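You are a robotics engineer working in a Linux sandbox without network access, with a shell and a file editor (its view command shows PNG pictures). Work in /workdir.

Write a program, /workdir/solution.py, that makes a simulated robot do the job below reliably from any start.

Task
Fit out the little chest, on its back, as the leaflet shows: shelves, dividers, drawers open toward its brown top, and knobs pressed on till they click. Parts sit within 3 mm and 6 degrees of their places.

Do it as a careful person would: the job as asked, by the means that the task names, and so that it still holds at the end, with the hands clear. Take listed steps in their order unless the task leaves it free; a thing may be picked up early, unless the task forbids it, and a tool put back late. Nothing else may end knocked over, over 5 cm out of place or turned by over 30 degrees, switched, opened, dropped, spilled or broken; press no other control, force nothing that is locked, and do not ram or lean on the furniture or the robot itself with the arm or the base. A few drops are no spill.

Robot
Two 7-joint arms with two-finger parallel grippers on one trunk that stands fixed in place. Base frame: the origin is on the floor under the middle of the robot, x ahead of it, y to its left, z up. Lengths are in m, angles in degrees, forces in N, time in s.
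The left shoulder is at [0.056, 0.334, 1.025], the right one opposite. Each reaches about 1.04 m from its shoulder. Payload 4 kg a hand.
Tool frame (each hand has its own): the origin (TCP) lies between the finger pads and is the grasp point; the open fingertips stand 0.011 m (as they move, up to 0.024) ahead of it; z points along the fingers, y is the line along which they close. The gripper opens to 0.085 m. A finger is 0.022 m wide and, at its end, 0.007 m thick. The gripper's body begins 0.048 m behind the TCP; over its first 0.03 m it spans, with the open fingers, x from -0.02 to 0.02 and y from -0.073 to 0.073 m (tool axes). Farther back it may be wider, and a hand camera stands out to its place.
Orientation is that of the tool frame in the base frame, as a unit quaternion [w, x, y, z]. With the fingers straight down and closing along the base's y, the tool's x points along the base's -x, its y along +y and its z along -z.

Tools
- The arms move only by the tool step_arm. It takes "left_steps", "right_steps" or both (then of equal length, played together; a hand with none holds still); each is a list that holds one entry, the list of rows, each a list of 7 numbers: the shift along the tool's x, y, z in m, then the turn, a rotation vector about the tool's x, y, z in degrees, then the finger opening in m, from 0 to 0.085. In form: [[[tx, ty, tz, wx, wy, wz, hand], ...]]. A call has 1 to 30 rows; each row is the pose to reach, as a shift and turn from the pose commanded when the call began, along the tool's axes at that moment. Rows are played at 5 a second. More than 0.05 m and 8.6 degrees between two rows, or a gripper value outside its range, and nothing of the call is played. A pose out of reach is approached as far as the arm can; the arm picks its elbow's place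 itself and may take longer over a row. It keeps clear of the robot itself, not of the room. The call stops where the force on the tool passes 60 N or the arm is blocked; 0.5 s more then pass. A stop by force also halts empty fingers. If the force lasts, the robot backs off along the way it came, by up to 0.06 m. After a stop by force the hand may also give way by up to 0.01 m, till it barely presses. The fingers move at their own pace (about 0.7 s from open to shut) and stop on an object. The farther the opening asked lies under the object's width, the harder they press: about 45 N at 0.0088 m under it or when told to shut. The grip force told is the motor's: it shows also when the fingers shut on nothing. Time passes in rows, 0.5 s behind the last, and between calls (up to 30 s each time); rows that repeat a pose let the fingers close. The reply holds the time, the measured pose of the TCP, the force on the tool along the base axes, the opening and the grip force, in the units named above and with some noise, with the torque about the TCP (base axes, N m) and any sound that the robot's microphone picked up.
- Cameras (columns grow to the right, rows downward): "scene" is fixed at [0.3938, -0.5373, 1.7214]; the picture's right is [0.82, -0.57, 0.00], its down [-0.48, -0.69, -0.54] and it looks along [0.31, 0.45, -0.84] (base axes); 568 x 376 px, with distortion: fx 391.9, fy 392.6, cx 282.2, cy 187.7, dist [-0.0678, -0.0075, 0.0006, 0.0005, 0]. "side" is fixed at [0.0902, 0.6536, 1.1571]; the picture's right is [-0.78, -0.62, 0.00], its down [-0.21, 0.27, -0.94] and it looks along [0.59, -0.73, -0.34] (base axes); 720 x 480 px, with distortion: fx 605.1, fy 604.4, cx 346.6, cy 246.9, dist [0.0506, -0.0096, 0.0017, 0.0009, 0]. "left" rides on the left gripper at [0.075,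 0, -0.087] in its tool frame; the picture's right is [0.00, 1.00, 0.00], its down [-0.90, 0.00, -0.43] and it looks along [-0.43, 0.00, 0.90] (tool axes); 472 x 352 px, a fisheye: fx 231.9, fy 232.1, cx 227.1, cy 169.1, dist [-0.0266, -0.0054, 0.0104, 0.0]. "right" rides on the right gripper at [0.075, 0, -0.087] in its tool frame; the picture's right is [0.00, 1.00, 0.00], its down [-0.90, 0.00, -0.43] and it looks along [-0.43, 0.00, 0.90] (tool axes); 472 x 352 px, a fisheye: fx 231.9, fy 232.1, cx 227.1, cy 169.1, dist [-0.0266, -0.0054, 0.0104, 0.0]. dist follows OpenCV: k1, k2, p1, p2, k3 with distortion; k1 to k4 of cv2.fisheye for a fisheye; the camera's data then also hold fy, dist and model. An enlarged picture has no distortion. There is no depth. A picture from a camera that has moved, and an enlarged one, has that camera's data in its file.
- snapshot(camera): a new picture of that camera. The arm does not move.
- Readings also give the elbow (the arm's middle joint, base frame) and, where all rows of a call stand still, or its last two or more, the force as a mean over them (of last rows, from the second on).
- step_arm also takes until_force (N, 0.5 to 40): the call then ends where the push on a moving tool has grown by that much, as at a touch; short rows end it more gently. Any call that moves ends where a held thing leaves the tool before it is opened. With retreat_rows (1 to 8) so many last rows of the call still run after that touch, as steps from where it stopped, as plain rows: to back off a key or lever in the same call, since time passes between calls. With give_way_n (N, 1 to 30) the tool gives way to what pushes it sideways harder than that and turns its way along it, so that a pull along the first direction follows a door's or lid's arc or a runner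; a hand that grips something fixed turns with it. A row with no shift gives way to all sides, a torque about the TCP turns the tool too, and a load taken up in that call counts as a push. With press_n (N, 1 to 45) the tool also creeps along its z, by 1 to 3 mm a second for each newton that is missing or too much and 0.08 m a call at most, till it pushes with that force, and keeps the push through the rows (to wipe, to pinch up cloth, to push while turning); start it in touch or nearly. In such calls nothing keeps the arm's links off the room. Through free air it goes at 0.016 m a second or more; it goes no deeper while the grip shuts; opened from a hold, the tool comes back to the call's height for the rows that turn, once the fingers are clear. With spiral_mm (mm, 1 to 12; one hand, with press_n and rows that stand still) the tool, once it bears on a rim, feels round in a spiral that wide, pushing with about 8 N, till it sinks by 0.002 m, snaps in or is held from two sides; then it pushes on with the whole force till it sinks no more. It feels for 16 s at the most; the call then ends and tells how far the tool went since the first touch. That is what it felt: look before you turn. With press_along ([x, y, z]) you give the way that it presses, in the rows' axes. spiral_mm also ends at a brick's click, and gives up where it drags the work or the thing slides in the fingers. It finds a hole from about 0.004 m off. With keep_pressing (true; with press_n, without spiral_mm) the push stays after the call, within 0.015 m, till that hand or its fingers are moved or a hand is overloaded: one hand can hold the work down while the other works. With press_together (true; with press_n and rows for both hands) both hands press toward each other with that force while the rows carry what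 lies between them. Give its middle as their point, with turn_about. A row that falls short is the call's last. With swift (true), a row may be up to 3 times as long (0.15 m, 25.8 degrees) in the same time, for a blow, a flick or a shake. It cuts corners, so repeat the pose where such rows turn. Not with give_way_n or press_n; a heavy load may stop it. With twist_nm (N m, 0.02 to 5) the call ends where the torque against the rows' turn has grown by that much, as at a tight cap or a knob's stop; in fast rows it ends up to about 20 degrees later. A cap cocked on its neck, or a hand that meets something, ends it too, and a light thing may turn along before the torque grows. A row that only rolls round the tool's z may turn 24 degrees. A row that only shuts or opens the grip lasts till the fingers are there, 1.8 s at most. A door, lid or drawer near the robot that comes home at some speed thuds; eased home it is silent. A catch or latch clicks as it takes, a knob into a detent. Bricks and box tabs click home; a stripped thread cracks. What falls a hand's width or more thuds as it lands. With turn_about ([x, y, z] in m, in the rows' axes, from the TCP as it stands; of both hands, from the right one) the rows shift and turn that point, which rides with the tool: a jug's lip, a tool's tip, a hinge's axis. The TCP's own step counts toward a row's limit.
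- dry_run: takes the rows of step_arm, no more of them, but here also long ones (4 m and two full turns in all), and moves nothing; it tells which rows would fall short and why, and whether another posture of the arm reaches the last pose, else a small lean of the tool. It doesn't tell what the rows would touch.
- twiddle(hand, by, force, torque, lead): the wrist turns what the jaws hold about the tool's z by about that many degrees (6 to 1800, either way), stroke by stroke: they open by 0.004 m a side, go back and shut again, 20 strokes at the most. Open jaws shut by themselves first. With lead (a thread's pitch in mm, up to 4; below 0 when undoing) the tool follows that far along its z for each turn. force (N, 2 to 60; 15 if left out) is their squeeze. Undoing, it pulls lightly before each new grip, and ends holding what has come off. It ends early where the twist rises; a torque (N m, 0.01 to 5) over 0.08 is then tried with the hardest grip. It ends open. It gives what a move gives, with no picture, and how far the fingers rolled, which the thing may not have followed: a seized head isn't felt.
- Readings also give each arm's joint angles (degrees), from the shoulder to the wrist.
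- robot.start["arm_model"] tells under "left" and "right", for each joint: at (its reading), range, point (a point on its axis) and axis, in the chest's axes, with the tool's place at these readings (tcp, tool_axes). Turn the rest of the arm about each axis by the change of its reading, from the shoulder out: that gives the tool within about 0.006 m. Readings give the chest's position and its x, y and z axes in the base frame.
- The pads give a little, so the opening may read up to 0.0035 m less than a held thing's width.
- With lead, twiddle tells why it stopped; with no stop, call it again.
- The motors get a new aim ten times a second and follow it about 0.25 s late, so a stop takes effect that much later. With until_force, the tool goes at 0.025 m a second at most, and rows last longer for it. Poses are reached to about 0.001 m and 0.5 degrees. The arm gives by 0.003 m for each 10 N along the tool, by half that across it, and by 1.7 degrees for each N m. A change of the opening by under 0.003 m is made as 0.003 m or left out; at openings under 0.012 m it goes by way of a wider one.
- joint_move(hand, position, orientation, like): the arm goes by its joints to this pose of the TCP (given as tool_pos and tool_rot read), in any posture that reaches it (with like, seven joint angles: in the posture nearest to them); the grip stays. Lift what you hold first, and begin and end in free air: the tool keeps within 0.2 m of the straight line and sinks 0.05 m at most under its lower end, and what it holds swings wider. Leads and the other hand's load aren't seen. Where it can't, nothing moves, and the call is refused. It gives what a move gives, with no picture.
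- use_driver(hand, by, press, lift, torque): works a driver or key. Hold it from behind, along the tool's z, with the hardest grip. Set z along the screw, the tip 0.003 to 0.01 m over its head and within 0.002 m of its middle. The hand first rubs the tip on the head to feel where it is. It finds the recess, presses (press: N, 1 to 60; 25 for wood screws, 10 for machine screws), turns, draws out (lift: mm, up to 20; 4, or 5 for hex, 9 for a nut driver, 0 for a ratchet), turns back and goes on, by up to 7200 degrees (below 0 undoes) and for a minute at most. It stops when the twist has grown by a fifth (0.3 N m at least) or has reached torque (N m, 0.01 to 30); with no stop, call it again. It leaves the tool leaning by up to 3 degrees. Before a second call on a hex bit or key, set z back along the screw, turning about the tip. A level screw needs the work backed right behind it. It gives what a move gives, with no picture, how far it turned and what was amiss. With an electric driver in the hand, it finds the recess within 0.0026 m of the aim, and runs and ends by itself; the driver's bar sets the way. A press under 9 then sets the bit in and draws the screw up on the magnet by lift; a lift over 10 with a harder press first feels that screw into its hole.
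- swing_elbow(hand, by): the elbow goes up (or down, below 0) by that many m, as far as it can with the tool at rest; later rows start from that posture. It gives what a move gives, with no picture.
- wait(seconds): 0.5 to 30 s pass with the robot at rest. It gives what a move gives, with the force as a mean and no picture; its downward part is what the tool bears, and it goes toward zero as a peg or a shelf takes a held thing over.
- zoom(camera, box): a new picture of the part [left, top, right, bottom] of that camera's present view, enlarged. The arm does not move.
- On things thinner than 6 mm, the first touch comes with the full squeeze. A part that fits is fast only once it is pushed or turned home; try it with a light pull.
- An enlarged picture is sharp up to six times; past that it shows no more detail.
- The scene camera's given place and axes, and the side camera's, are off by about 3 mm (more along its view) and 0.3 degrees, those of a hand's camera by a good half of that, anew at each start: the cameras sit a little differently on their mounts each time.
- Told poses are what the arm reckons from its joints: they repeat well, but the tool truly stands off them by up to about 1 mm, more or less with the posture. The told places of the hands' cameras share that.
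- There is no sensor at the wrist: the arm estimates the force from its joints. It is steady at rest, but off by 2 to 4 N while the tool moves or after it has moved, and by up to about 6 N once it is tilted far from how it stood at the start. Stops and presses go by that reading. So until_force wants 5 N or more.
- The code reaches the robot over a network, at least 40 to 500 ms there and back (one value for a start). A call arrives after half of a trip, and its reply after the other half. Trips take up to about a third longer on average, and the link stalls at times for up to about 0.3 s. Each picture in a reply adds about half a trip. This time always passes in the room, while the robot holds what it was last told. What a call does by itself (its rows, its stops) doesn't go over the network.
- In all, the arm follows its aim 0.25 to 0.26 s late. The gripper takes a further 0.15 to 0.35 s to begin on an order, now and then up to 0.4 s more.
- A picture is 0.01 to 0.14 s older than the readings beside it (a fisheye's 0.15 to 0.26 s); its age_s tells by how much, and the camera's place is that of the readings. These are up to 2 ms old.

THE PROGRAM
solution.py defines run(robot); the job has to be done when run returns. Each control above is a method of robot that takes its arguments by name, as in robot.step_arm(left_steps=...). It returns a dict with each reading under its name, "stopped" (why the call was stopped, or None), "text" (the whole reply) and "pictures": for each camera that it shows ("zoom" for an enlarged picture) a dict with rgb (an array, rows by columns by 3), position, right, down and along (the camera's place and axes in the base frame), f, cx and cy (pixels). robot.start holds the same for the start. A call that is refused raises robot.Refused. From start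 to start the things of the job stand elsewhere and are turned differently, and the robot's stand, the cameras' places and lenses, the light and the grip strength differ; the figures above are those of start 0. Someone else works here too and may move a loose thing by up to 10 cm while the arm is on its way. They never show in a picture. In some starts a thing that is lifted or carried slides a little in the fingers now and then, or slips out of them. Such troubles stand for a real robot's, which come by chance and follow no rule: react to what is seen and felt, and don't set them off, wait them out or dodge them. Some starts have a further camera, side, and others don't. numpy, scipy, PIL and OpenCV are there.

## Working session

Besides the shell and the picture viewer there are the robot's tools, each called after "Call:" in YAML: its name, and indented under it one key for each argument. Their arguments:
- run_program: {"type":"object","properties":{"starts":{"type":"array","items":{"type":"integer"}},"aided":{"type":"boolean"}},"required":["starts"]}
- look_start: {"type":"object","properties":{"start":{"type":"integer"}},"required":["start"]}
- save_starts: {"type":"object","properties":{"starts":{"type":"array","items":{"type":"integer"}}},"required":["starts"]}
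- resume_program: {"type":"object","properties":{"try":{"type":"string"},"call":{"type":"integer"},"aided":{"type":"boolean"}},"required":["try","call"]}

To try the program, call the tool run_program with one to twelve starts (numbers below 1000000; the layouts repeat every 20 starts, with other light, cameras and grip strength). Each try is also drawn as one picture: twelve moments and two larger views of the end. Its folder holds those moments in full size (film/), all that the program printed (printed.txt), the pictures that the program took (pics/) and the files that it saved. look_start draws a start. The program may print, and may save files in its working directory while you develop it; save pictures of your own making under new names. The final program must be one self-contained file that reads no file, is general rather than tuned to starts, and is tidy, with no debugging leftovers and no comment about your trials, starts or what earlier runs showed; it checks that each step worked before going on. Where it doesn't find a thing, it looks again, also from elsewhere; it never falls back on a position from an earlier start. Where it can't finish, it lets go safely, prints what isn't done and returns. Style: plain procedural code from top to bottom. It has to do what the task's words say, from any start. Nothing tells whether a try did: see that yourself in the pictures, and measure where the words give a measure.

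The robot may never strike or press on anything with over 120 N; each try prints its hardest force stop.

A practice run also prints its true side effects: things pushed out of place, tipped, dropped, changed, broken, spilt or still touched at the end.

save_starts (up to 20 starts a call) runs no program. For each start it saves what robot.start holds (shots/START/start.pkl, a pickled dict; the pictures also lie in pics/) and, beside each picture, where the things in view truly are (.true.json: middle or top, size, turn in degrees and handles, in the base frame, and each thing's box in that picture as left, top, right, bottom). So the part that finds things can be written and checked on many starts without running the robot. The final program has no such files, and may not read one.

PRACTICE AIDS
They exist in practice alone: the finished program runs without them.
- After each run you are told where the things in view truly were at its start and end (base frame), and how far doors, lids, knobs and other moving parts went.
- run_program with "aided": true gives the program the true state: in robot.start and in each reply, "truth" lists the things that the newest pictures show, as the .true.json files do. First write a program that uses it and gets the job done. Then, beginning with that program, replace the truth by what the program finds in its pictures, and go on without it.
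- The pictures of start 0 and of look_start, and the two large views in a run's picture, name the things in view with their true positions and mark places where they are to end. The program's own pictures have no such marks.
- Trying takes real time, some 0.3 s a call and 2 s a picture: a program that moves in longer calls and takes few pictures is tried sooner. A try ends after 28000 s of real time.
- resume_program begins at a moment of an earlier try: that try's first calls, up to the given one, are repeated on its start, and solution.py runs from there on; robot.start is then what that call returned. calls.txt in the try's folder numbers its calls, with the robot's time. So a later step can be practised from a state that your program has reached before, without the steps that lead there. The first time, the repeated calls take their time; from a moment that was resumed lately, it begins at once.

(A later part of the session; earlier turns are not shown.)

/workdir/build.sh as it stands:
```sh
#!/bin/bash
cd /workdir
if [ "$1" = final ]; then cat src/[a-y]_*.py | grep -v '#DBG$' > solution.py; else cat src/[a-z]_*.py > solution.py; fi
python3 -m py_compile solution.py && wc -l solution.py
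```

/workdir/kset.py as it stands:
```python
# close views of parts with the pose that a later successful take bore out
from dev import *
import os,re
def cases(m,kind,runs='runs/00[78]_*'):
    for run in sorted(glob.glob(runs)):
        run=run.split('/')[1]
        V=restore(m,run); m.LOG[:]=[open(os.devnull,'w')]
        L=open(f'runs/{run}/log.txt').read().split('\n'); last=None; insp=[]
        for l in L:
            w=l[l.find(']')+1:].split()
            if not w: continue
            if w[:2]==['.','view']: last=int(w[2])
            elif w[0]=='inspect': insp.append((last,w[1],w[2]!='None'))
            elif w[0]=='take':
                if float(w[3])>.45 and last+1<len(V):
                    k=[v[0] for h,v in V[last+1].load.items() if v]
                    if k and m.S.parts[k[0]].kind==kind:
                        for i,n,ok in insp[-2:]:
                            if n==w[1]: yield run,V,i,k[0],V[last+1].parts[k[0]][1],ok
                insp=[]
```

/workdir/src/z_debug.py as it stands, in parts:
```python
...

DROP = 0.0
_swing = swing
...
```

```bash
cd /workdir && grep -h "hunt" runs/011_start*/log.txt | cut -c1-150; (timeout 500 python3 hunttest.py 011_start47 011_start55 011_start40 2>&1 | tail -30)
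```

```text
[293  560.3 c238.2] hunt 0.100 [0.713, -0.17, 0.799] False blue [ 713.5 -170.5  799.2] [-0.1  0.2  0.1] [(0.76, 0.98), (0.57, 0.68), (0.86, 0.98), (0.
[305  595.0 c255.4] hunt 0.200 [0.713, -0.17, 0.799] False blue [ 713.6 -170.4  799.1] [-0.1  0.1  0. ] [(0.45, -0.28), (0.45, -0.29), (0.41, -0.31), 
[324  649.7 c277.4] hunt 0.100 [0.713, -0.17, 0.799] False blue [ 713.5 -170.4  799.3] [ 0.   0.2 -0.2] [(0.5, 0.73), (0.66, 0.96), (0.66, 0.9), (0.73
[357  740.2 c311.5] hunt 0.100 [0.714, -0.171, 0.799] False blue [ 713.5 -170.4  799.3] [ 0.   0.2 -0.2] [(0.72, 0.91), (0.82, 0.99), (0.64, 0.87), (0
[378  797.2 c333.6] hunt 0.200 [0.714, -0.171, 0.799] False blue [ 713.6 -170.4  799.1] [-0.1  0.1  0.1] [(0.42, -0.25), (0.41, -0.25), (0.36, -0.23),
[390  831.0 c347.6] hunt 0.100 [0.714, -0.171, 0.799] False blue [ 713.5 -170.5  799.3] [-0.1  0.1  0. ] [(0.73, 0.91), (0.47, 0.74), (0.52, 0.77), (0
[430  935.9 c390.4] hunt 0.100 [0.714, -0.171, 0.8] False blue [ 713.5 -170.5  799.2] [-0.1  0.1  0. ] [(0.62, 0.87), (0.53, 0.68), (0.47, 0.62), (0.4
[454 1003.4 c413.9] hunt 0.200 [0.714, -0.171, 0.8] False blue [ 713.6 -170.3  799. ] [-0.1  0.2 -0.1] [(0.42, -0.05), (0.45, -0.1), (0.44, -0.14), (0
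[466 1038.9 c429.0] hunt 0.100 [0.714, -0.171, 0.8] False blue [ 713.5 -170.4  799.2] [-0.   0.1  0.1] [(0.54, 0.83), (0.56, 0.87), (0.45, 0.66), (0.4
[501 1130.8 c462.4] hunt 0.100 [0.714, -0.171, 0.8] False blue [ 713.5 -170.4  799.2] [-0.1  0.2  0.1] [(0.6, 0.84), (0.84, 1.01), (0.66, 0.93), (0.43
[513 1164.5 c478.6] hunt 0.200 [0.714, -0.171, 0.8] False blue [ 713.6 -170.4  799.1] [-0.1  0.1  0. ] [(0.46, -0.29), (0.46, -0.26), (0.41, -0.32), (
[531 1217.8 c500.4] hunt 0.100 [0.714, -0.171, 0.8] False blue [ 713.5 -170.4  799.3] [ 0.   0.1 -0.2] [(0.68, 0.92), (0.81, 0.94), (0.53, 0.86), (0.5
[572 1324.4 c540.5] hunt 0.100 [0.714, -0.171, 0.8] False blue [ 713.5 -170.4  799.3] [ 0.1  0.1 -0.2] [(0.54, 0.86), (0.7, 0.89), (0.49, 0.72), (0.49
[593 1381.8 c563.8] hunt 0.200 [0.714, -0.171, 0.8] False blue [ 713.6 -170.4  799.1] [-0.1  0.1  0.1] [(0.4, -0.22), (0.41, -0.22), (0.4, -0.21), (0.
[605 1416.7 c579.2] hunt 0.100 [0.714, -0.171, 0.8] False blue [ 713.5 -170.5  799.2] [-0.1  0.1  0. ] [(0.71, 0.93), (0.5, 0.71), (0.61, 0.85), (0.44
[646 1518.0 c617.0] hunt 0.100 [0.714, -0.171, 0.8] False blue [ 713.5 -170.5  799.2] [-0.1  0.1 -0.1] [(0.59, 0.84), (0.46, 0.67), (0.47, 0.64), (0.5
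[668 1583.6 c640.2] hunt 0.200 [0.714, -0.171, 0.8] False blue [ 713.5 -170.3  799.1] [-0.1  0.1 -0.2] [(0.48, -0.14), (0.48, -0.15), (0.44, -0.15), (
[680 1619.2 c655.0] hunt 0.100 [0.714, -0.171, 0.8] False blue [ 713.5 -170.5  799.2] [-0.1  0.1  0. ] [(0.79, 0.95), (0.48, 0.78), (0.57, 0.69), (0.6
[715 1711.7 c689.2] hunt 0.100 [0.714, -0.171, 0.799] False blue [ 713.5 -170.5  799.1] [-0.1  0.2  0.1] [(0.48, 0.77), (0.5, 0.66), (0.57, 0.84), (0.
[727 1745.2 c704.2] hunt 0.200 [0.714, -0.171, 0.799] False blue [ 713.6 -170.4  799.2] [-0.1  0.1  0. ] [(0.44, -0.27), (0.45, -0.28), (0.4, -0.33), 
[745 1794.7 c721.9] hunt 0.100 [0.714, -0.171, 0.799] False blue [ 713.5 -170.4  799.3] [ 0.1  0.2 -0.2] [(0.55, 0.89), (0.71, 0.94), (0.53, 0.74), (0
[778 1875.4 c750.1] hunt 0.100 [0.714, -0.171, 0.799] False blue [ 713.5 -170.4  799.3] [ 0.1  0.2 -0.1] [(0.74, 0.96), (0.79, 0.94), (0.57, 0.91), (0
[798 1929.5 c771.2] hunt 0.200 [0.714, -0.171, 0.799] False blue [ 713.6 -170.4  799.1] [-0.1  0.1  0.1] [(0.4, -0.25), (0.43, -0.22), (0.38, -0.2), (
[810 1963.1 c785.7] hunt 0.100 [0.714, -0.171, 0.799] False blue [ 713.5 -170.5  799.2] [-0.1  0.1  0. ] [(0.86, 1.0), (0.52, 0.71), (0.47, 0.72), (0.
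[849 2064.4 c821.2] hunt 0.100 [0.714, -0.171, 0.8] False blue [ 713.5 -170.5  799.3] [-0.1  0.1  0. ] [(0.53, 0.8), (0.81, 0.98), (0.51, 0.68), (0.44
[872 2126.1 c843.2] hunt 0.200 [0.714, -0.171, 0.8] False blue [ 713.6 -170.3  799.1] [-0.   0.1 -0.2] [(0.46, -0.1), (0.49, -0.13), (0.47, -0.1), (0.
[884 2161.1 c857.4] hunt 0.100 [0.714, -0.171, 0.8] False blue [ 713.5 -170.5  799.2] [-0.1  0.2  0.1] [(0.6, 0.84), (0.83, 0.95), (0.56, 0.91), (0.45
[919 2249.1 c887.0] hunt 0.100 [0.714, -0.171, 0.799] False blue [ 713.5 -170.5  799.1] [-0.1  0.2  0. ] [(0.79, 0.94), (0.71, 0.96), (0.41, 0.67), (0
[931 2281.8 c902.6] hunt 0.200 [0.714, -0.171, 0.799] False blue [ 713.6 -170.4  799.2] [-0.1  0.1  0. ] [(0.46, -0.29), (0.46, -0.28), (0.42, -0.31),
[955 2353.3 c927.6] hunt 0.015 [0.72, -0.158, 0.78] False blue [ 715.6 -170.5  798.9] [ 0.3 -0.1 -1.2] [(0.5, 0.95), (0.42, 0.73), (0.56, 0.95), (0.58
[229  412.7 c232.6] hunt 0.130 [0.68, -0.051, 0.802] False yellow None [(0.27, -0.28), (0.27, -0.22), (0.27, -0.18), (0.6, -0.07), (0.6, -0.07), (0.38
[297  548.6 c271.6] hunt 0.100 [0.715, -0.221, 0.8] False blue [ 714.8 -220.8  799.9] [-0.1  0.1 -0.2] [(0.45, 0.8), (0.62, 0.93), (0.79, 1.04), (0.55
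[309  580.1 c294.7] hunt 0.200 [0.715, -0.221, 0.8] False blue [ 714.7 -221.1  800.3] [-0.1  0.2 -0.1] [(0.33, -0.15), (0.32, -0.18), (0.31, -0.17), (
[321  618.3 c310.5] hunt 0.100 [0.715, -0.221, 0.8] False blue [ 714.7 -220.9  800. ] [-0.1  0.1  0. ] [(0.49, 0.89), (0.46, 0.75), (0.4, 0.7), (0.4, 
[268  519.6 c215.8] hunt 0.015 [0.622, -0.207, 0.78] False blue [ 622.4 -222.7  800. ] [-0.1  0.   2. ] [(0.44, 0.86), (0.74, 1.13), (0.35, 0.62), (0.
[254  478.5 c190.0] hunt 0.100 [0.728, 0.1, 0.802] True yellow [729.4  98.7 812.1] [  1.6  -0.8 -90.4] [(0.37, 0.16), (0.36, 0.15), (0.36, 0.1), (0.35
[265  508.5 c210.1] hunt 0.015 [0.729, 0.099, 0.812] True yellow [728.6  98.9 812.6] [-0.2  0.9 89.6] [(0.26, 0.04), (0.26, -0.09), (0.25, -0.07), (0.
[284  563.1 c226.0] hunt 0.015 [0.729, 0.099, 0.813] True yellow [728.8  99.1 812.4] [-0.6  0.1 89.6] [(0.43, 0.14), (0.37, 0.11), (0.39, 0.13), (0.32
[303  607.7 c248.6] hunt 0.015 [0.729, 0.099, 0.812] True yellow [726.7  99.3 812. ] [ -0.5  -0.8 -90.2] [(0.35, 0.07), (0.33, 0.04), (0.33, 0.03), (0
[325  680.7 c270.6] hunt 0.100 [0.714, -0.069, 0.799] False blue [714.5 -70.7 800. ] [-0.1  0.1  0. ] [(0.6, 0.91), (0.58, 0.88), (0.62, 0.88), (0.54,
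[349  749.9 c292.8] hunt 0.200 [0.714, -0.069, 0.799] False blue [714.5 -70.5 799.9] [-0.1  0.1 -0.3] [(0.43, -0.09), (0.4, -0.14), (0.38, -0.11), (0.
[269  471.4 c234.6] hunt 0.100 [0.524, 0.427, 0.799] False yellow [523.8 426.7 799.4] [-0.   0.   7.7] [(0.37, 0.45), (0.46, 0.41), (0.63, 0.65), (0.7
[167  301.2 c224.8] hunt 0.100 [0.69, 0.286, 0.801] True divider [688.1 262.7 783.9] [-89.6  -6.5 -89.4] [(0.47, 1.07), (0.35, 0.95), (0.49, 1.06), (0
[176  329.4 c238.7] hunt 0.015 [0.688, 0.263, 0.784] True divider None [(0.34, 1.16), (0.31, 1.05), (0.38, 1.2), (0.46, 1.23), (0.45, 1.23), (0.4, 1.1
[185  357.1 c253.3] hunt 0.200 [0.69, 0.286, 0.801] True divider [688.3 223.3 782.9] [85.8  2.8 90.5] [(0.49, 1.17), (0.57, 1.19), (0.58, 1.25), (0.61
[194  384.6 c267.4] hunt 0.015 [0.688, 0.223, 0.783] True divider [687.8 263.7 782.8] [-89.8  -5.7  90.6] [(0.33, 1.08), (0.41, 1.0), (0.3, 1.07), (0.
[217  458.6 c290.0] hunt 0.015 [0.688, 0.264, 0.783] True divider None [(0.28, 1.0), (0.29, 1.05), (0.4, 1.15), (0.42, 1.21), (0.42, 1.22), (0.47, 1.2
[226  485.1 c304.9] hunt 0.100 [0.688, 0.264, 0.783] True divider [687.7 218.8 786.2] [-79.9  -5.4 -91.8] [(0.46, 1.1), (0.4, 1.12), (0.47, 1.16), (0.
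[235  513.5 c319.4] hunt 0.015 [0.688, 0.219, 0.786] True divider None [(0.33, 1.11), (0.33, 1.16), (0.31, 1.07), (0.44, 1.22), (0.44, 1.22), (0.44, 1
[244  541.4 c335.1] hunt 0.200 [0.688, 0.264, 0.783] True divider [687.6 219.2 786.2] [-82.3  -4.5 -90.9] [(0.63, 1.07), (0.55, 1.13), (0.54, 1.02), (
[253  569.6 c348.9] hunt 0.015 [0.688, 0.219, 0.786] True divider None [(0.3, 1.16), (0.4, 1.15), (0.44, 1.25), (0.45, 1.19), (0.45, 1.16), (0.45, 1.1
[262  596.5 c363.0] hunt 0.100 [0.688, 0.264, 0.783] True divider [688.2 218.3 783.4] [88.4  5.9 90. ] [(0.4, 1.07), (0.46, 1.0), (0.34, 0.97), (0.54,
[271  623.7 c377.0] hunt 0.015 [0.688, 0.218, 0.783] True divider None [(0.34, 1.1), (0.4, 1.19), (0.37, 1.02), (0.45, 1.22), (0.48, 1.27), (0.47, 1.2
[297  689.2 c404.4] hunt 0.100 [0.729, 0.073, 0.798] True divider [728.7 104.1 829. ] [87.8 -4.6 -0.3] [(0.21, -0.28), (0.25, -0.28), (0.27, -0.26), (
[310  724.7 c415.7] hunt 0.015 [0.729, 0.104, 0.829] True divider [729.7 104.1 828.1] [-89.8  -0.7   0.2] [(0.6, 0.92), (0.45, 0.58), (0.4, 0.57), (0.
[319  754.9 c434.4] hunt 0.015 [0.73, 0.104, 0.828] True divider [729.5 104.1 828.3] [-89.7  -0.4   0.2] [(0.49, 0.61), (0.44, 0.61), (0.07, 0.53), (0
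[328  787.5 c453.1] hunt 0.015 [0.73, 0.104, 0.828] True divider [728.6 103.9 829.1] [-90.    4.4 179.8] [(0.42, 0.73), (0.5, 0.75), (0.57, 0.93), (0.
[337  816.9 c470.2] hunt 0.015 [0.729, 0.104, 0.829] True divider [786.8 119.9 783.9] [-80.1  69.4  10.7] [(0.15, 0.65), (0.08, 0.44), (0.13, 0.37), (
[346  848.3 c490.0] hunt 0.015 [0.787, 0.12, 0.784] True divider [759.6 109.5 854.5] [89.1 72.9 -0.8] [(0.39, 0.64), (0.43, 0.5), (0.34, 0.51), (0.58,
[360  884.3 c503.6] hunt 0.015 [0.76, 0.11, 0.854] True divider [762.3  82.  852. ] [  87.6  -83.3 -177.4] [(0.47, 0.66), (0.43, 0.54), (0.63, 0.59), 
[374  919.3 c515.0] hunt 0.015 [0.762, 0.082, 0.852] True divider None [(0.26, 0.6), (0.08, 0.53), (0.05, 0.37), (0.88, 0.49), (0.81, 0.51), (0.87, 0.
[383  942.6 c528.6] hunt 0.100 [0.762, 0.082, 0.852] True divider [691.  214.6 794.6] [-88.6   4.2  90.5] [(0.29, -0.32), (0.29, -0.33), (0.31, -0.32)
[392  970.1 c542.1] hunt 0.015 [0.691, 0.215, 0.795] True divider None [(0.48, 1.19), (0.38, 1.05), (0.41, 1.17), (0.49, 1.2), (0.45, 1.22), (0.49, 1.
[401  997.0 c558.4] hunt 0.200 [0.762, 0.082, 0.852] True divider [688.8 258.8 782.5] [89.   1.7 90.4] [(0.34, -0.27), (0.32, -0.34), (0.3, -0.36), (0
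[410 1026.8 c571.5] hunt 0.015 [0.689, 0.259, 0.782] True divider None [(0.36, 1.13), (0.37, 1.05), (0.24, 0.95), (0.43, 1.21), (0.43, 1.18), (0.43, 1
[421 1058.6 c585.4] hunt 0.100 [0.762, 0.082, 0.852] True divider None [(0.23, -0.31), (0.21, -0.37), (0.19, -0.37), (0.5, 0.82), (0.47, 0.78), (0.46,
[449 1132.9 c614.8] hunt 0.100 [0.728, 0.074, 0.798] True divider [690.3 213.1 783.3] [-89.9  -2.  -90. ] [(0.21, -0.31), (0.24, -0.29), (0.26, -0.25)
[460 1165.2 c628.0] hunt 0.015 [0.69, 0.213, 0.783] True divider None [(0.35, 0.87), (0.35, 0.82), (0.36, 0.9), (0.49, 0.85), (0.49, 0.86), (0.48, 0.8
[473 1201.1 c644.2] hunt 0.200 [0.728, 0.074, 0.798] True divider [688.1 258.5 783.8] [-87.2  -3.1 -90.6] [(0.33, -0.31), (0.38, -0.28), (0.39, -0.27)
[484 1234.7 c657.8] hunt 0.015 [0.688, 0.258, 0.784] True divider None [(0.32, 1.06), (0.32, 1.06), (0.27, 0.97), (0.52, 1.16), (0.4, 1.24), (0.4, 1.2
[495 1263.4 c671.5] hunt 0.100 [0.728, 0.074, 0.798] True divider None [(0.23, -0.35), (0.27, -0.25), (0.28, -0.27), (0.46, 1.0), (0.46, 1.03), (0.46,
[518 1318.5 c696.5] hunt 0.130 [0.68, 0.051, 0.801] True divider [781.5 223.5 788.6] [  84.9   18.1 -178.6] [(0.26, -0.34), (0.24, -0.39), (0.25, -0.3
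[527 1344.4 c712.0] hunt 0.015 [0.781, 0.224, 0.789] True divider None [(0.39, 1.15), (0.44, 1.13), (0.35, 1.15), (0.39, 0.96), (0.39, 0.96), (0.32, 0
[536 1371.4 c726.3] hunt 0.100 [0.781, 0.224, 0.789] True divider [691.2 220.6 785.5] [ 88.4   8.3 -89.8] [(0.45, 1.15), (0.44, 1.11), (0.51, 1.05), (
[545 1397.9 c739.5] hunt 0.015 [0.691, 0.221, 0.786] True divider None [(0.41, 1.1), (0.22, 1.01), (0.23, 1.1), (0.46, 1.24), (0.45, 1.24), (0.43, 1.1
[554 1424.5 c753.9] hunt 0.200 [0.781, 0.224, 0.789] True divider [689.4 263.2 789. ] [ 86.    1.1 -90.8] [(0.53, 1.1), (0.49, 1.16), (0.53, 1.18), (0
[563 1453.3 c767.1] hunt 0.015 [0.689, 0.263, 0.789] True divider None [(0.3, 1.11), (0.4, 1.22), (0.26, 1.06), (0.41, 1.28), (0.41, 1.22), (0.39, 1.1
[572 1478.5 c779.7] hunt 0.100 [0.781, 0.224, 0.789] True divider [691.4 217.4 784.3] [-87.3   5.7  90.3] [(0.39, 1.12), (0.5, 1.13), (0.45, 0.97), (0
[581 1504.5 c791.2] hunt 0.015 [0.691, 0.217, 0.784] True divider None [(0.39, 1.18), (0.3, 1.09), (0.35, 1.09), (0.44, 1.22), (0.45, 1.22), (0.44, 1.
[524 1146.8 c236.2] hunt 0.100 [0.541, -0.201, 0.78] False knob [ 541.2 -202.   777.5] [  0.   90.  -89.9] [(0.47, 0.59), (0.48, 0.65), (0.44, 0.58), 
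[538 1189.0 c253.0] hunt 0.200 [0.541, -0.201, 0.78] False knob [ 541.4 -202.2  777.4] [-180.   90.   90.] [(0.4, 0.51), (0.37, -0.31), (0.44, -0.3), 
[550 1228.5 c270.1] hunt 0.100 [0.541, -0.201, 0.78] False knob [ 541.3 -202.1  777.3] [  0.   90.  -89.9] [(0.56, 0.62), (0.49, 0.57), (0.52, 0.58), 
[322  655.0 c238.4] hunt 0.100 [0.665, -0.22, 0.799] False blue [ 665.5 -220.2  799.5] [-0.   0.1 -0.2] [(0.58, 0.78), (0.43, 0.72), (0.36, 0.65), (0.
[334  690.6 c261.3] hunt 0.200 [0.665, -0.22, 0.799] False blue [ 665.5 -220.2  799.5] [-0.2  0.1  0.2] [(0.36, -0.23), (0.36, -0.23), (0.37, -0.13), 
[352  753.7 c282.9] hunt 0.100 [0.665, -0.22, 0.799] False blue [ 665.4 -220.2  799.4] [-0.1  0.1 -0.2] [(0.64, 0.9), (0.45, 0.69), (0.44, 0.72), (0.5
[381  826.6 c309.5] hunt 0.100 [0.666, -0.221, 0.8] False blue [ 665.4 -220.2  799.5] [-0.1  0.2 -0.1] [(0.64, 0.91), (0.69, 0.9), (0.59, 0.85), (0.49
[393  859.4 c325.1] hunt 0.200 [0.666, -0.221, 0.8] False blue [ 665.4 -220.3  799.6] [-0.2  0.1 -0.3] [(0.37, -0.16), (0.35, -0.13), (0.3, -0.11), (0
[405  894.0 c338.8] hunt 0.100 [0.666, -0.221, 0.8] False blue [ 665.5 -220.3  799.5] [-0.2  0.1  0.1] [(0.71, 0.97), (0.67, 0.99), (0.61, 0.91), (0.5
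[438  983.8 c375.5] hunt 0.100 [0.666, -0.221, 0.8] False blue [ 665.4 -220.3  799.4] [-0.2  0.1  0.1] [(0.55, 0.91), (0.59, 0.93), (0.41, 0.67), (0.4
[456 1038.7 c398.3] hunt 0.200 [0.666, -0.221, 0.8] False blue [ 665.5 -220.2  799.4] [-0.1  0.1 -0.4] [(0.44, -0.13), (0.38, -0.1), (0.37, -0.13), (0
[470 1077.0 c413.6] hunt 0.100 [0.666, -0.221, 0.8] False blue [ 665.5 -220.2  799.5] [-0.1  0.1 -0.2] [(0.82, 0.94), (0.37, 0.68), (0.48, 0.63), (0.5
[499 1146.1 c438.0] hunt 0.100 [0.666, -0.221, 0.799] False blue [ 665.5 -220.2  799.5] [-0.1  0.1 -0.3] [(0.69, 0.86), (0.39, 0.74), (0.38, 0.73), (0
[511 1181.1 c461.4] hunt 0.200 [0.666, -0.221, 0.799] False blue [ 665.5 -220.2  799.5] [-0.1  0.1  0.3] [(0.36, -0.17), (0.36, -0.25), (0.44, -0.13),
[529 1244.0 c482.8] hunt 0.100 [0.666, -0.221, 0.799] False blue [ 665.4 -220.2  799.5] [-0.1  0.2 -0.1] [(0.57, 0.79), (0.49, 0.75), (0.48, 0.68), (0
[558 1322.3 c515.1] hunt 0.100 [0.666, -0.221, 0.799] False blue [ 665.4 -220.2  799.5] [-0.1  0.1 -0.1] [(0.62, 0.88), (0.64, 0.92), (0.69, 0.93), (0
[570 1355.6 c531.2] hunt 0.200 [0.666, -0.221, 0.799] False blue [ 665.5 -220.4  799.7] [-0.1  0.1 -0.5] [(0.36, -0.14), (0.35, -0.12), (0.31, -0.09),
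[582 1391.0 c546.8] hunt 0.100 [0.666, -0.221, 0.799] False blue [ 665.5 -220.3  799.4] [-0.1  0.2  0.1] [(0.54, 0.85), (0.73, 0.96), (0.64, 0.98), (0
[615 1477.2 c578.4] hunt 0.100 [0.666, -0.221, 0.799] False blue [ 665.4 -220.3  799.4] [-0.2  0.2  0. ] [(0.51, 0.8), (0.54, 0.88), (0.53, 0.86), (0.
[633 1532.3 c601.2] hunt 0.200 [0.666, -0.221, 0.799] False blue [ 665.5 -220.1  799.4] [-0.1  0.1 -0.4] [(0.45, -0.1), (0.39, -0.09), (0.39, -0.1), (
[647 1570.8 c616.7] hunt 0.100 [0.666, -0.221, 0.799] False blue [ 665.5 -220.2  799.5] [-0.1  0.1 -0.3] [(0.42, 0.66), (0.46, 0.65), (0.52, 0.74), (0
[676 1646.5 c648.2] hunt 0.100 [0.666, -0.221, 0.8] False blue [ 665.5 -220.2  799.5] [-0.1  0.  -0.3] [(0.48, 0.79), (0.6, 0.8), (0.5, 0.86), (0.4, 0
[688 1681.9 c669.1] hunt 0.200 [0.666, -0.221, 0.8] False blue [ 665.5 -220.2  799.5] [-0.2  0.1  0.1] [(0.36, -0.18), (0.36, -0.25), (0.36, -0.15), (
[706 1740.7 c687.8] hunt 0.100 [0.666, -0.221, 0.8] False blue [ 665.4 -220.2  799.5] [-0.1  0.1 -0.1] [(0.68, 0.9), (0.62, 0.88), (0.48, 0.74), (0.42
[735 1812.0 c712.3] hunt 0.100 [0.666, -0.22, 0.8] False blue [ 665.4 -220.2  799.5] [-0.1  0.1 -0.1] [(0.67, 0.91), (0.68, 0.9), (0.54, 0.84), (0.66,
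[747 1842.7 c726.5] hunt 0.200 [0.666, -0.22, 0.8] False blue [ 665.5 -220.3  799.6] [-0.1  0.2 -0.3] [(0.33, -0.1), (0.35, -0.12), (0.28, -0.08), (0.
[759 1876.0 c739.3] hunt 0.100 [0.666, -0.22, 0.8] False blue [ 665.5 -220.3  799.4] [-0.1  0.1  0.1] [(0.47, 0.72), (0.46, 0.71), (0.42, 0.68), (0.42
[792 1957.7 c766.7] hunt 0.100 [0.666, -0.221, 0.799] False blue [ 665.5 -220.2  799.4] [-0.2  0.2  0.1] [(0.68, 0.96), (0.73, 1.04), (0.4, 0.68), (0.
[820 2037.6 c800.1] hunt 0.015 [0.67, -0.214, 0.794] False blue [ 664.4 -219.9  800.5] [-0.2  0.  -1.4] [(0.29, 0.72), (0.33, 0.69), (0.41, 0.87), (0.
[932 2245.7 c838.9] hunt 0.100 [0.856, -0.25, 0.801] False purple [ 870.4 -256.   791.3] [   0.    -0.  -129.1] [(0.63, 0.95), (0.38, 0.76), (0.53, 0.
[266  542.3 c213.9] hunt 0.100 [0.664, -0.269, 0.799] False blue [ 664.4 -269.6  799.3] [-0.   0.  -0.2] [(0.4, 0.68), (0.6, 0.77), (0.47, 0.68), (0.3
[278  578.7 c230.7] hunt 0.200 [0.664, -0.269, 0.799] False blue [ 664.3 -269.5  799.4] [-0.1  0.1 -0. ] [(0.41, -0.16), (0.39, -0.26), (0.38, -0.2), 
[296  636.1 c252.7] hunt 0.100 [0.664, -0.269, 0.799] False blue [ 664.3 -269.6  799.4] [-0.   0.1 -0.2] [(0.61, 0.89), (0.49, 0.74), (0.47, 0.69), (0
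[325  710.4 c278.4] hunt 0.100 [0.666, -0.269, 0.8] False blue [ 664.2 -269.6  799.4] [-0.   0.2 -0.2] [(0.64, 0.91), (0.5, 0.85), (0.61, 0.86), (0.36
[339  750.5 c294.6] hunt 0.200 [0.666, -0.269, 0.8] False blue [ 664.3 -269.6  799.3] [-0.1  0.1 -0.1] [(0.4, -0.23), (0.37, -0.2), (0.37, -0.16), (0.
[351  786.3 c309.1] hunt 0.100 [0.666, -0.269, 0.8] False blue [ 664.2 -269.4  799.6] [0.2 0.1 0. ] [(0.51, 0.81), (0.43, 0.67), (0.5, 0.82), (0.46, 0
[378  854.5 c332.1] hunt 0.100 [0.665, -0.269, 0.799] False blue [ 664.2 -269.4  799.6] [0.2 0.  0. ] [(0.45, 0.74), (0.58, 0.84), (0.56, 0.87), (0.44
[392  894.0 c348.1] hunt 0.200 [0.665, -0.269, 0.799] False blue [ 664.3 -269.4  799.3] [-0.   0.  -0.3] [(0.45, -0.05), (0.43, -0.02), (0.35, -0.15),
[406  932.5 c363.3] hunt 0.100 [0.665, -0.269, 0.799] False blue [ 664.4 -269.6  799.4] [-0.   0.1 -0.2] [(0.53, 0.8), (0.48, 0.7), (0.49, 0.76), (0.4
[435 1008.6 c391.0] hunt 0.100 [0.665, -0.269, 0.8] False blue [ 664.4 -269.6  799.4] [-0.   0.1 -0.1] [(0.42, 0.64), (0.58, 0.85), (0.77, 0.91), (0.5
[447 1043.5 c408.1] hunt 0.200 [0.665, -0.269, 0.8] False blue [ 664.3 -269.5  799.5] [-0.1  0.1 -0.1] [(0.39, -0.23), (0.42, -0.23), (0.41, -0.2), (0
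[465 1101.1 c429.2] hunt 0.100 [0.665, -0.269, 0.8] False blue [ 664.2 -269.6  799.4] [-0.   0.1 -0.2] [(0.69, 0.98), (0.56, 0.87), (0.57, 0.84), (0.4
[494 1174.3 c453.5] hunt 0.100 [0.665, -0.269, 0.799] False blue [ 664.3 -269.6  799.4] [ 0.   0.1 -0.2] [(0.63, 0.9), (0.68, 0.94), (0.5, 0.73), (0.6
[508 1213.3 c469.7] hunt 0.200 [0.665, -0.269, 0.799] False blue [ 664.3 -269.6  799.3] [-0.1  0.1 -0. ] [(0.39, -0.24), (0.4, -0.23), (0.37, -0.17), 
[520 1249.8 c484.9] hunt 0.100 [0.665, -0.269, 0.799] False blue [ 664.2 -269.4  799.6] [0.2 0.  0.1] [(0.6, 0.86), (0.61, 0.9), (0.68, 0.99), (0.57, 
[547 1319.2 c509.8] hunt 0.100 [0.666, -0.269, 0.799] False blue [ 664.2 -269.4  799.7] [0.2 0.  0. ] [(0.55, 0.81), (0.45, 0.72), (0.54, 0.79), (0.63
[561 1359.1 c526.3] hunt 0.200 [0.666, -0.269, 0.799] False blue [ 664.3 -269.4  799.3] [-0.   0.  -0.2] [(0.44, -0.05), (0.45, -0.03), (0.36, -0.15),
[575 1398.6 c541.7] hunt 0.100 [0.666, -0.269, 0.799] False blue [ 664.4 -269.6  799.4] [-0.1  0.1 -0.2] [(0.45, 0.72), (0.41, 0.66), (0.46, 0.72), (0
[604 1471.6 c566.4] hunt 0.100 [0.666, -0.269, 0.8] False blue [ 664.4 -269.6  799.3] [-0.   0.1 -0.2] [(0.41, 0.66), (0.41, 0.68), (0.48, 0.62), (0.5
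[616 1506.1 c583.2] hunt 0.200 [0.666, -0.269, 0.8] False blue [ 664.3 -269.5  799.3] [-0.1  0.1 -0.1] [(0.38, -0.19), (0.41, -0.22), (0.41, -0.19), (
art55 121 blue 0.1 [ 665.4 -220.3  799.4] [-0.2  0.1  0.1] 0.83/1.04 next 0.27/0.09 n_near 30 11s
art55 127 blue 0.2 [ 665.6 -220.2  799.4] [-0.1  0.1 -0.4] 0.81/0.93 next 0.36/0.13 n_near 30 15s
art55 131 blue 0.1 [ 665.5 -220.2  799.5] [-0.1  0.1 -0.2] 0.85/0.95 next 0.38/0.72 n_near 31 11s
art55 140 blue 0.1 [ 665.5 -220.2  799.5] [-0.1  0.1 -0.3] 0.84/0.95 next 0.48/0.63 n_near 29 11s
art55 144 blue 0.2 [ 665.5 -220.2  799.5] [-0.2  0.1  0.3] 0.78/0.97 next 0.33/0.07 n_near 27 18s
art55 150 blue 0.1 [ 665.4 -220.2  799.5] [-0.1  0.1 -0.1] 0.84/1.00 next 0.34/0.08 n_near 29 11s
art55 159 blue 0.1 [ 665.4 -220.2  799.5] [-0.1  0.1 -0.1] 0.83/1.00 next 0.33/0.08 n_near 31 10s
art55 163 blue 0.2 [ 665.5 -220.4  799.7] [-0.1  0.2 -0.4] 0.81/0.84 next 0.32/0.09 n_near 31 13s
art55 167 blue 0.1 [ 665.5 -220.3  799.4] [-0.2  0.2  0.1] 0.84/1.05 next 0.44/0.69 n_near 28 10s
art55 178 blue 0.1 [ 665.5 -220.3  799.4] [-0.2  0.2  0. ] 0.83/1.05 next 0.29/0.09 n_near 30 10s
art55 184 blue 0.2 [ 665.5 -220.1  799.4] [-0.1  0.1 -0.4] 0.81/0.93 next 0.48/0.56 n_near 27 15s
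art55 188 blue 0.1 [ 665.5 -220.2  799.5] [-0.1  0.1 -0.3] 0.84/0.95 next 0.44/0.65 n_near 29 10s
art55 197 blue 0.1 [ 665.5 -220.2  799.5] [-0.1  0.1 -0.3] 0.84/0.95 next 0.41/0.61 n_near 28 10s
art55 201 blue 0.2 [ 665.5 -220.2  799.5] [-0.2  0.1  0.1] 0.80/0.97 next 0.45/0.66 n_near 33 17s
art55 207 blue 0.1 [ 665.4 -220.2  799.5] [-0.1  0.1 -0.1] 0.84/1.04 next 0.35/0.08 n_near 30 8s
art55 216 blue 0.1 [ 665.4 -220.2  799.5] [-0.1  0.1 -0.1] 0.84/1.04 next 0.34/0.09 n_near 29 10s
art55 220 blue 0.2 [ 665.5 -220.3  799.6] [-0.1  0.1 -0.3] 0.84/0.83 next 0.33/0.09 n_near 31 14s
art55 224 blue 0.1 [ 665.5 -220.3  799.4] [-0.1  0.1  0.1] 0.84/1.04 next 0.43/0.71 n_near 27 12s
art55 235 blue 0.1 [ 665.5 -220.2  799.4] [-0.1  0.1  0.1] 0.83/1.05 next 0.46/0.67 n_near 26 11s
art55 242 blue 0.015 [ 664.4 -219.9  800.5] [-0.2  0.  -1.4] 0.75/1.23 next 0.34/0.24 n_near 31 16s
art55 273 purple 0.1 [ 870.4 -256.1  791.3] [   0.    -0.  -129.1] 0.75/1.03 next 0.56/0.89 n_near 23 23s
art40 77 blue 0.1 [ 713.5 -170.5  799.2] [-0.   0.2  0.1] 0.86/0.97 next 0.48/0.64 n_near 27 12s
art40 81 blue 0.2 [ 713.6 -170.4  799.1] [-0.1  0.1  0.1] 0.85/0.90 next 0.37/0.13 n_near 31 14s
art40 87 blue 0.1 [ 713.5 -170.4  799.3] [ 0.   0.2 -0.2] 0.86/0.99 next 0.34/0.14 n_near 30 10s
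art40 98 blue 0.1 [ 713.5 -170.4  799.3] [ 0.1  0.1 -0.2] 0.86/1.00 next 0.35/0.14 n_near 29 10s
art40 104 blue 0.2 [ 713.6 -170.4  799. ] [-0.1  0.1  0.1] 0.88/0.89 next 0.50/0.61 n_near 30 14s
art40 108 blue 0.1 [ 713.5 -170.5  799.3] [-0.1  0.1 -0. ] 0.87/0.99 next 0.51/0.65 n_near 29 11s
art40 121 blue 0.1 [ 713.5 -170.5  799.3] [-0.1  0.1  0. ] 0.88/0.99 next 0.47/0.62 n_near 28 10s
art40 127 blue 0.2 [ 713.6 -170.3  799. ] [-0.1  0.2 -0.1] 0.86/0.92 next 0.36/-0.22 n_near 31 15s
art40 131 blue 0.1 [ 713.5 -170.4  799.2] [0.  0.1 0.1] 0.86/0.97 next 0.50/0.64 n_near 29 11s
```

```bash
cd /workdir && (timeout 300 python3 hunttest.py 011_start47 2>&1 | head -4 | cut -c1-160); cat ktest.py | head -40; ls shots | head -50
```

```text
art47 69 yellow 0.1 [729.4  99.4 811.8] [  1.4   0.1 -90.4] 0.83/0.47 next 0.53/0.40 n_near 9 13s
art47 72 yellow 0.015 [728.9  98.9 812.6] [-0.8  0.9 89.5] 0.78/0.61 next 0.44/0.35 n_near 25 15s
art47 76 yellow 0.015 [728.9  99.  812.3] [  0.7  -0.2 -90.3] 0.81/0.50 next 0.60/0.03 n_near 11 10s
art47 80 yellow 0.015 [727.1  98.7 811.4] [  1.5  -1.4 -89.8] 0.56/0.47 next 0.44/0.39 n_near 17 13s
from kset import *
m=lib(); S=m.S; kind=sys.argv[1]
def cs():
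    if kind=='knob':
        V=restore(m,'008_start32'); m.LOG[:]=[open(os.devnull,'w')]
        for i,p in ((111,(.5368,-.2003,.7796)),(113,(.5368,-.2003,.7796)),(154,(.5368,-.2003,.7796)),(158,(.5368,-.2003,.7796)),(108,(.698,-.432,.771))):
            k=min((k for k,q in enumerate(V[i].parts) if q[0]=='knob' and q[1] is not None),key=lambda k:np.linalg.norm(V[i].parts[k][1][:3,3]-p))
            yield '008_start32',V,i,k,m.frame(p,m.about(m.X,90)),False
    yield from cases(m,kind)
n=0;t0=time.process_time(); B=[]; G=[]
for run,V,i,k,true,ok in cs():
    v=V[i]; at_view(m,v); part=S.parts[k]; m.CAND.clear()
    spot=true[:3,3] if part.pose is None else part.pose[:3,3]
    pose=m.likeliest(part,m.search(part,[v],m.STANCES[kind],(spot,(.025 if part.pose is not None else .13)+m.PLATE+part.half[2])),[v]); n+=1
    got=[b for _,p,b,a in m.CAND if p is pose]; got=got[0] if got else 0; G.append(got)
    c=sorted([(round(float(b),2),round(float(a),2),round(float(1000*m.apart(p,true)[0]),1),round(float(np.degrees(np.arccos(np.clip(p[:3,2]@true[:3,2],-1,1)))))) for _,p,b,a in m.CAND],reverse=True)
    good=[x for x in c if x[2]<2 and x[3]<10]; bad=[x for x in c if x[2]>4 or x[3]>25]
    B.append((good[0][:2] if good else (0,0))+(bad[0][:2] if bad else (0,0)))
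    if pose is None or m.apart(pose,true)[0]>.003 or pose[:3,2]@true[:3,2]<.99 or not ok or got<(.6 if kind=='knob' else .75): print(run,i,part.name,ok,m.pstr(pose),'|',m.pstr(true),c[:4])
print(n,(time.process_time()-t0)/n); B=np.array(B); print(np.round(np.sort(G)[:20],2))
0
1
10
11
12
13
14
15
16
17
18
19
2
3
4
5
6
7
8
9
```

```bash
cd /workdir && sed -i 's/^DROP = 0.0/DROP = 0.3/' src/z_debug.py && ./build.sh && cp -r src src_v11
```

```text
2073 solution.py
```

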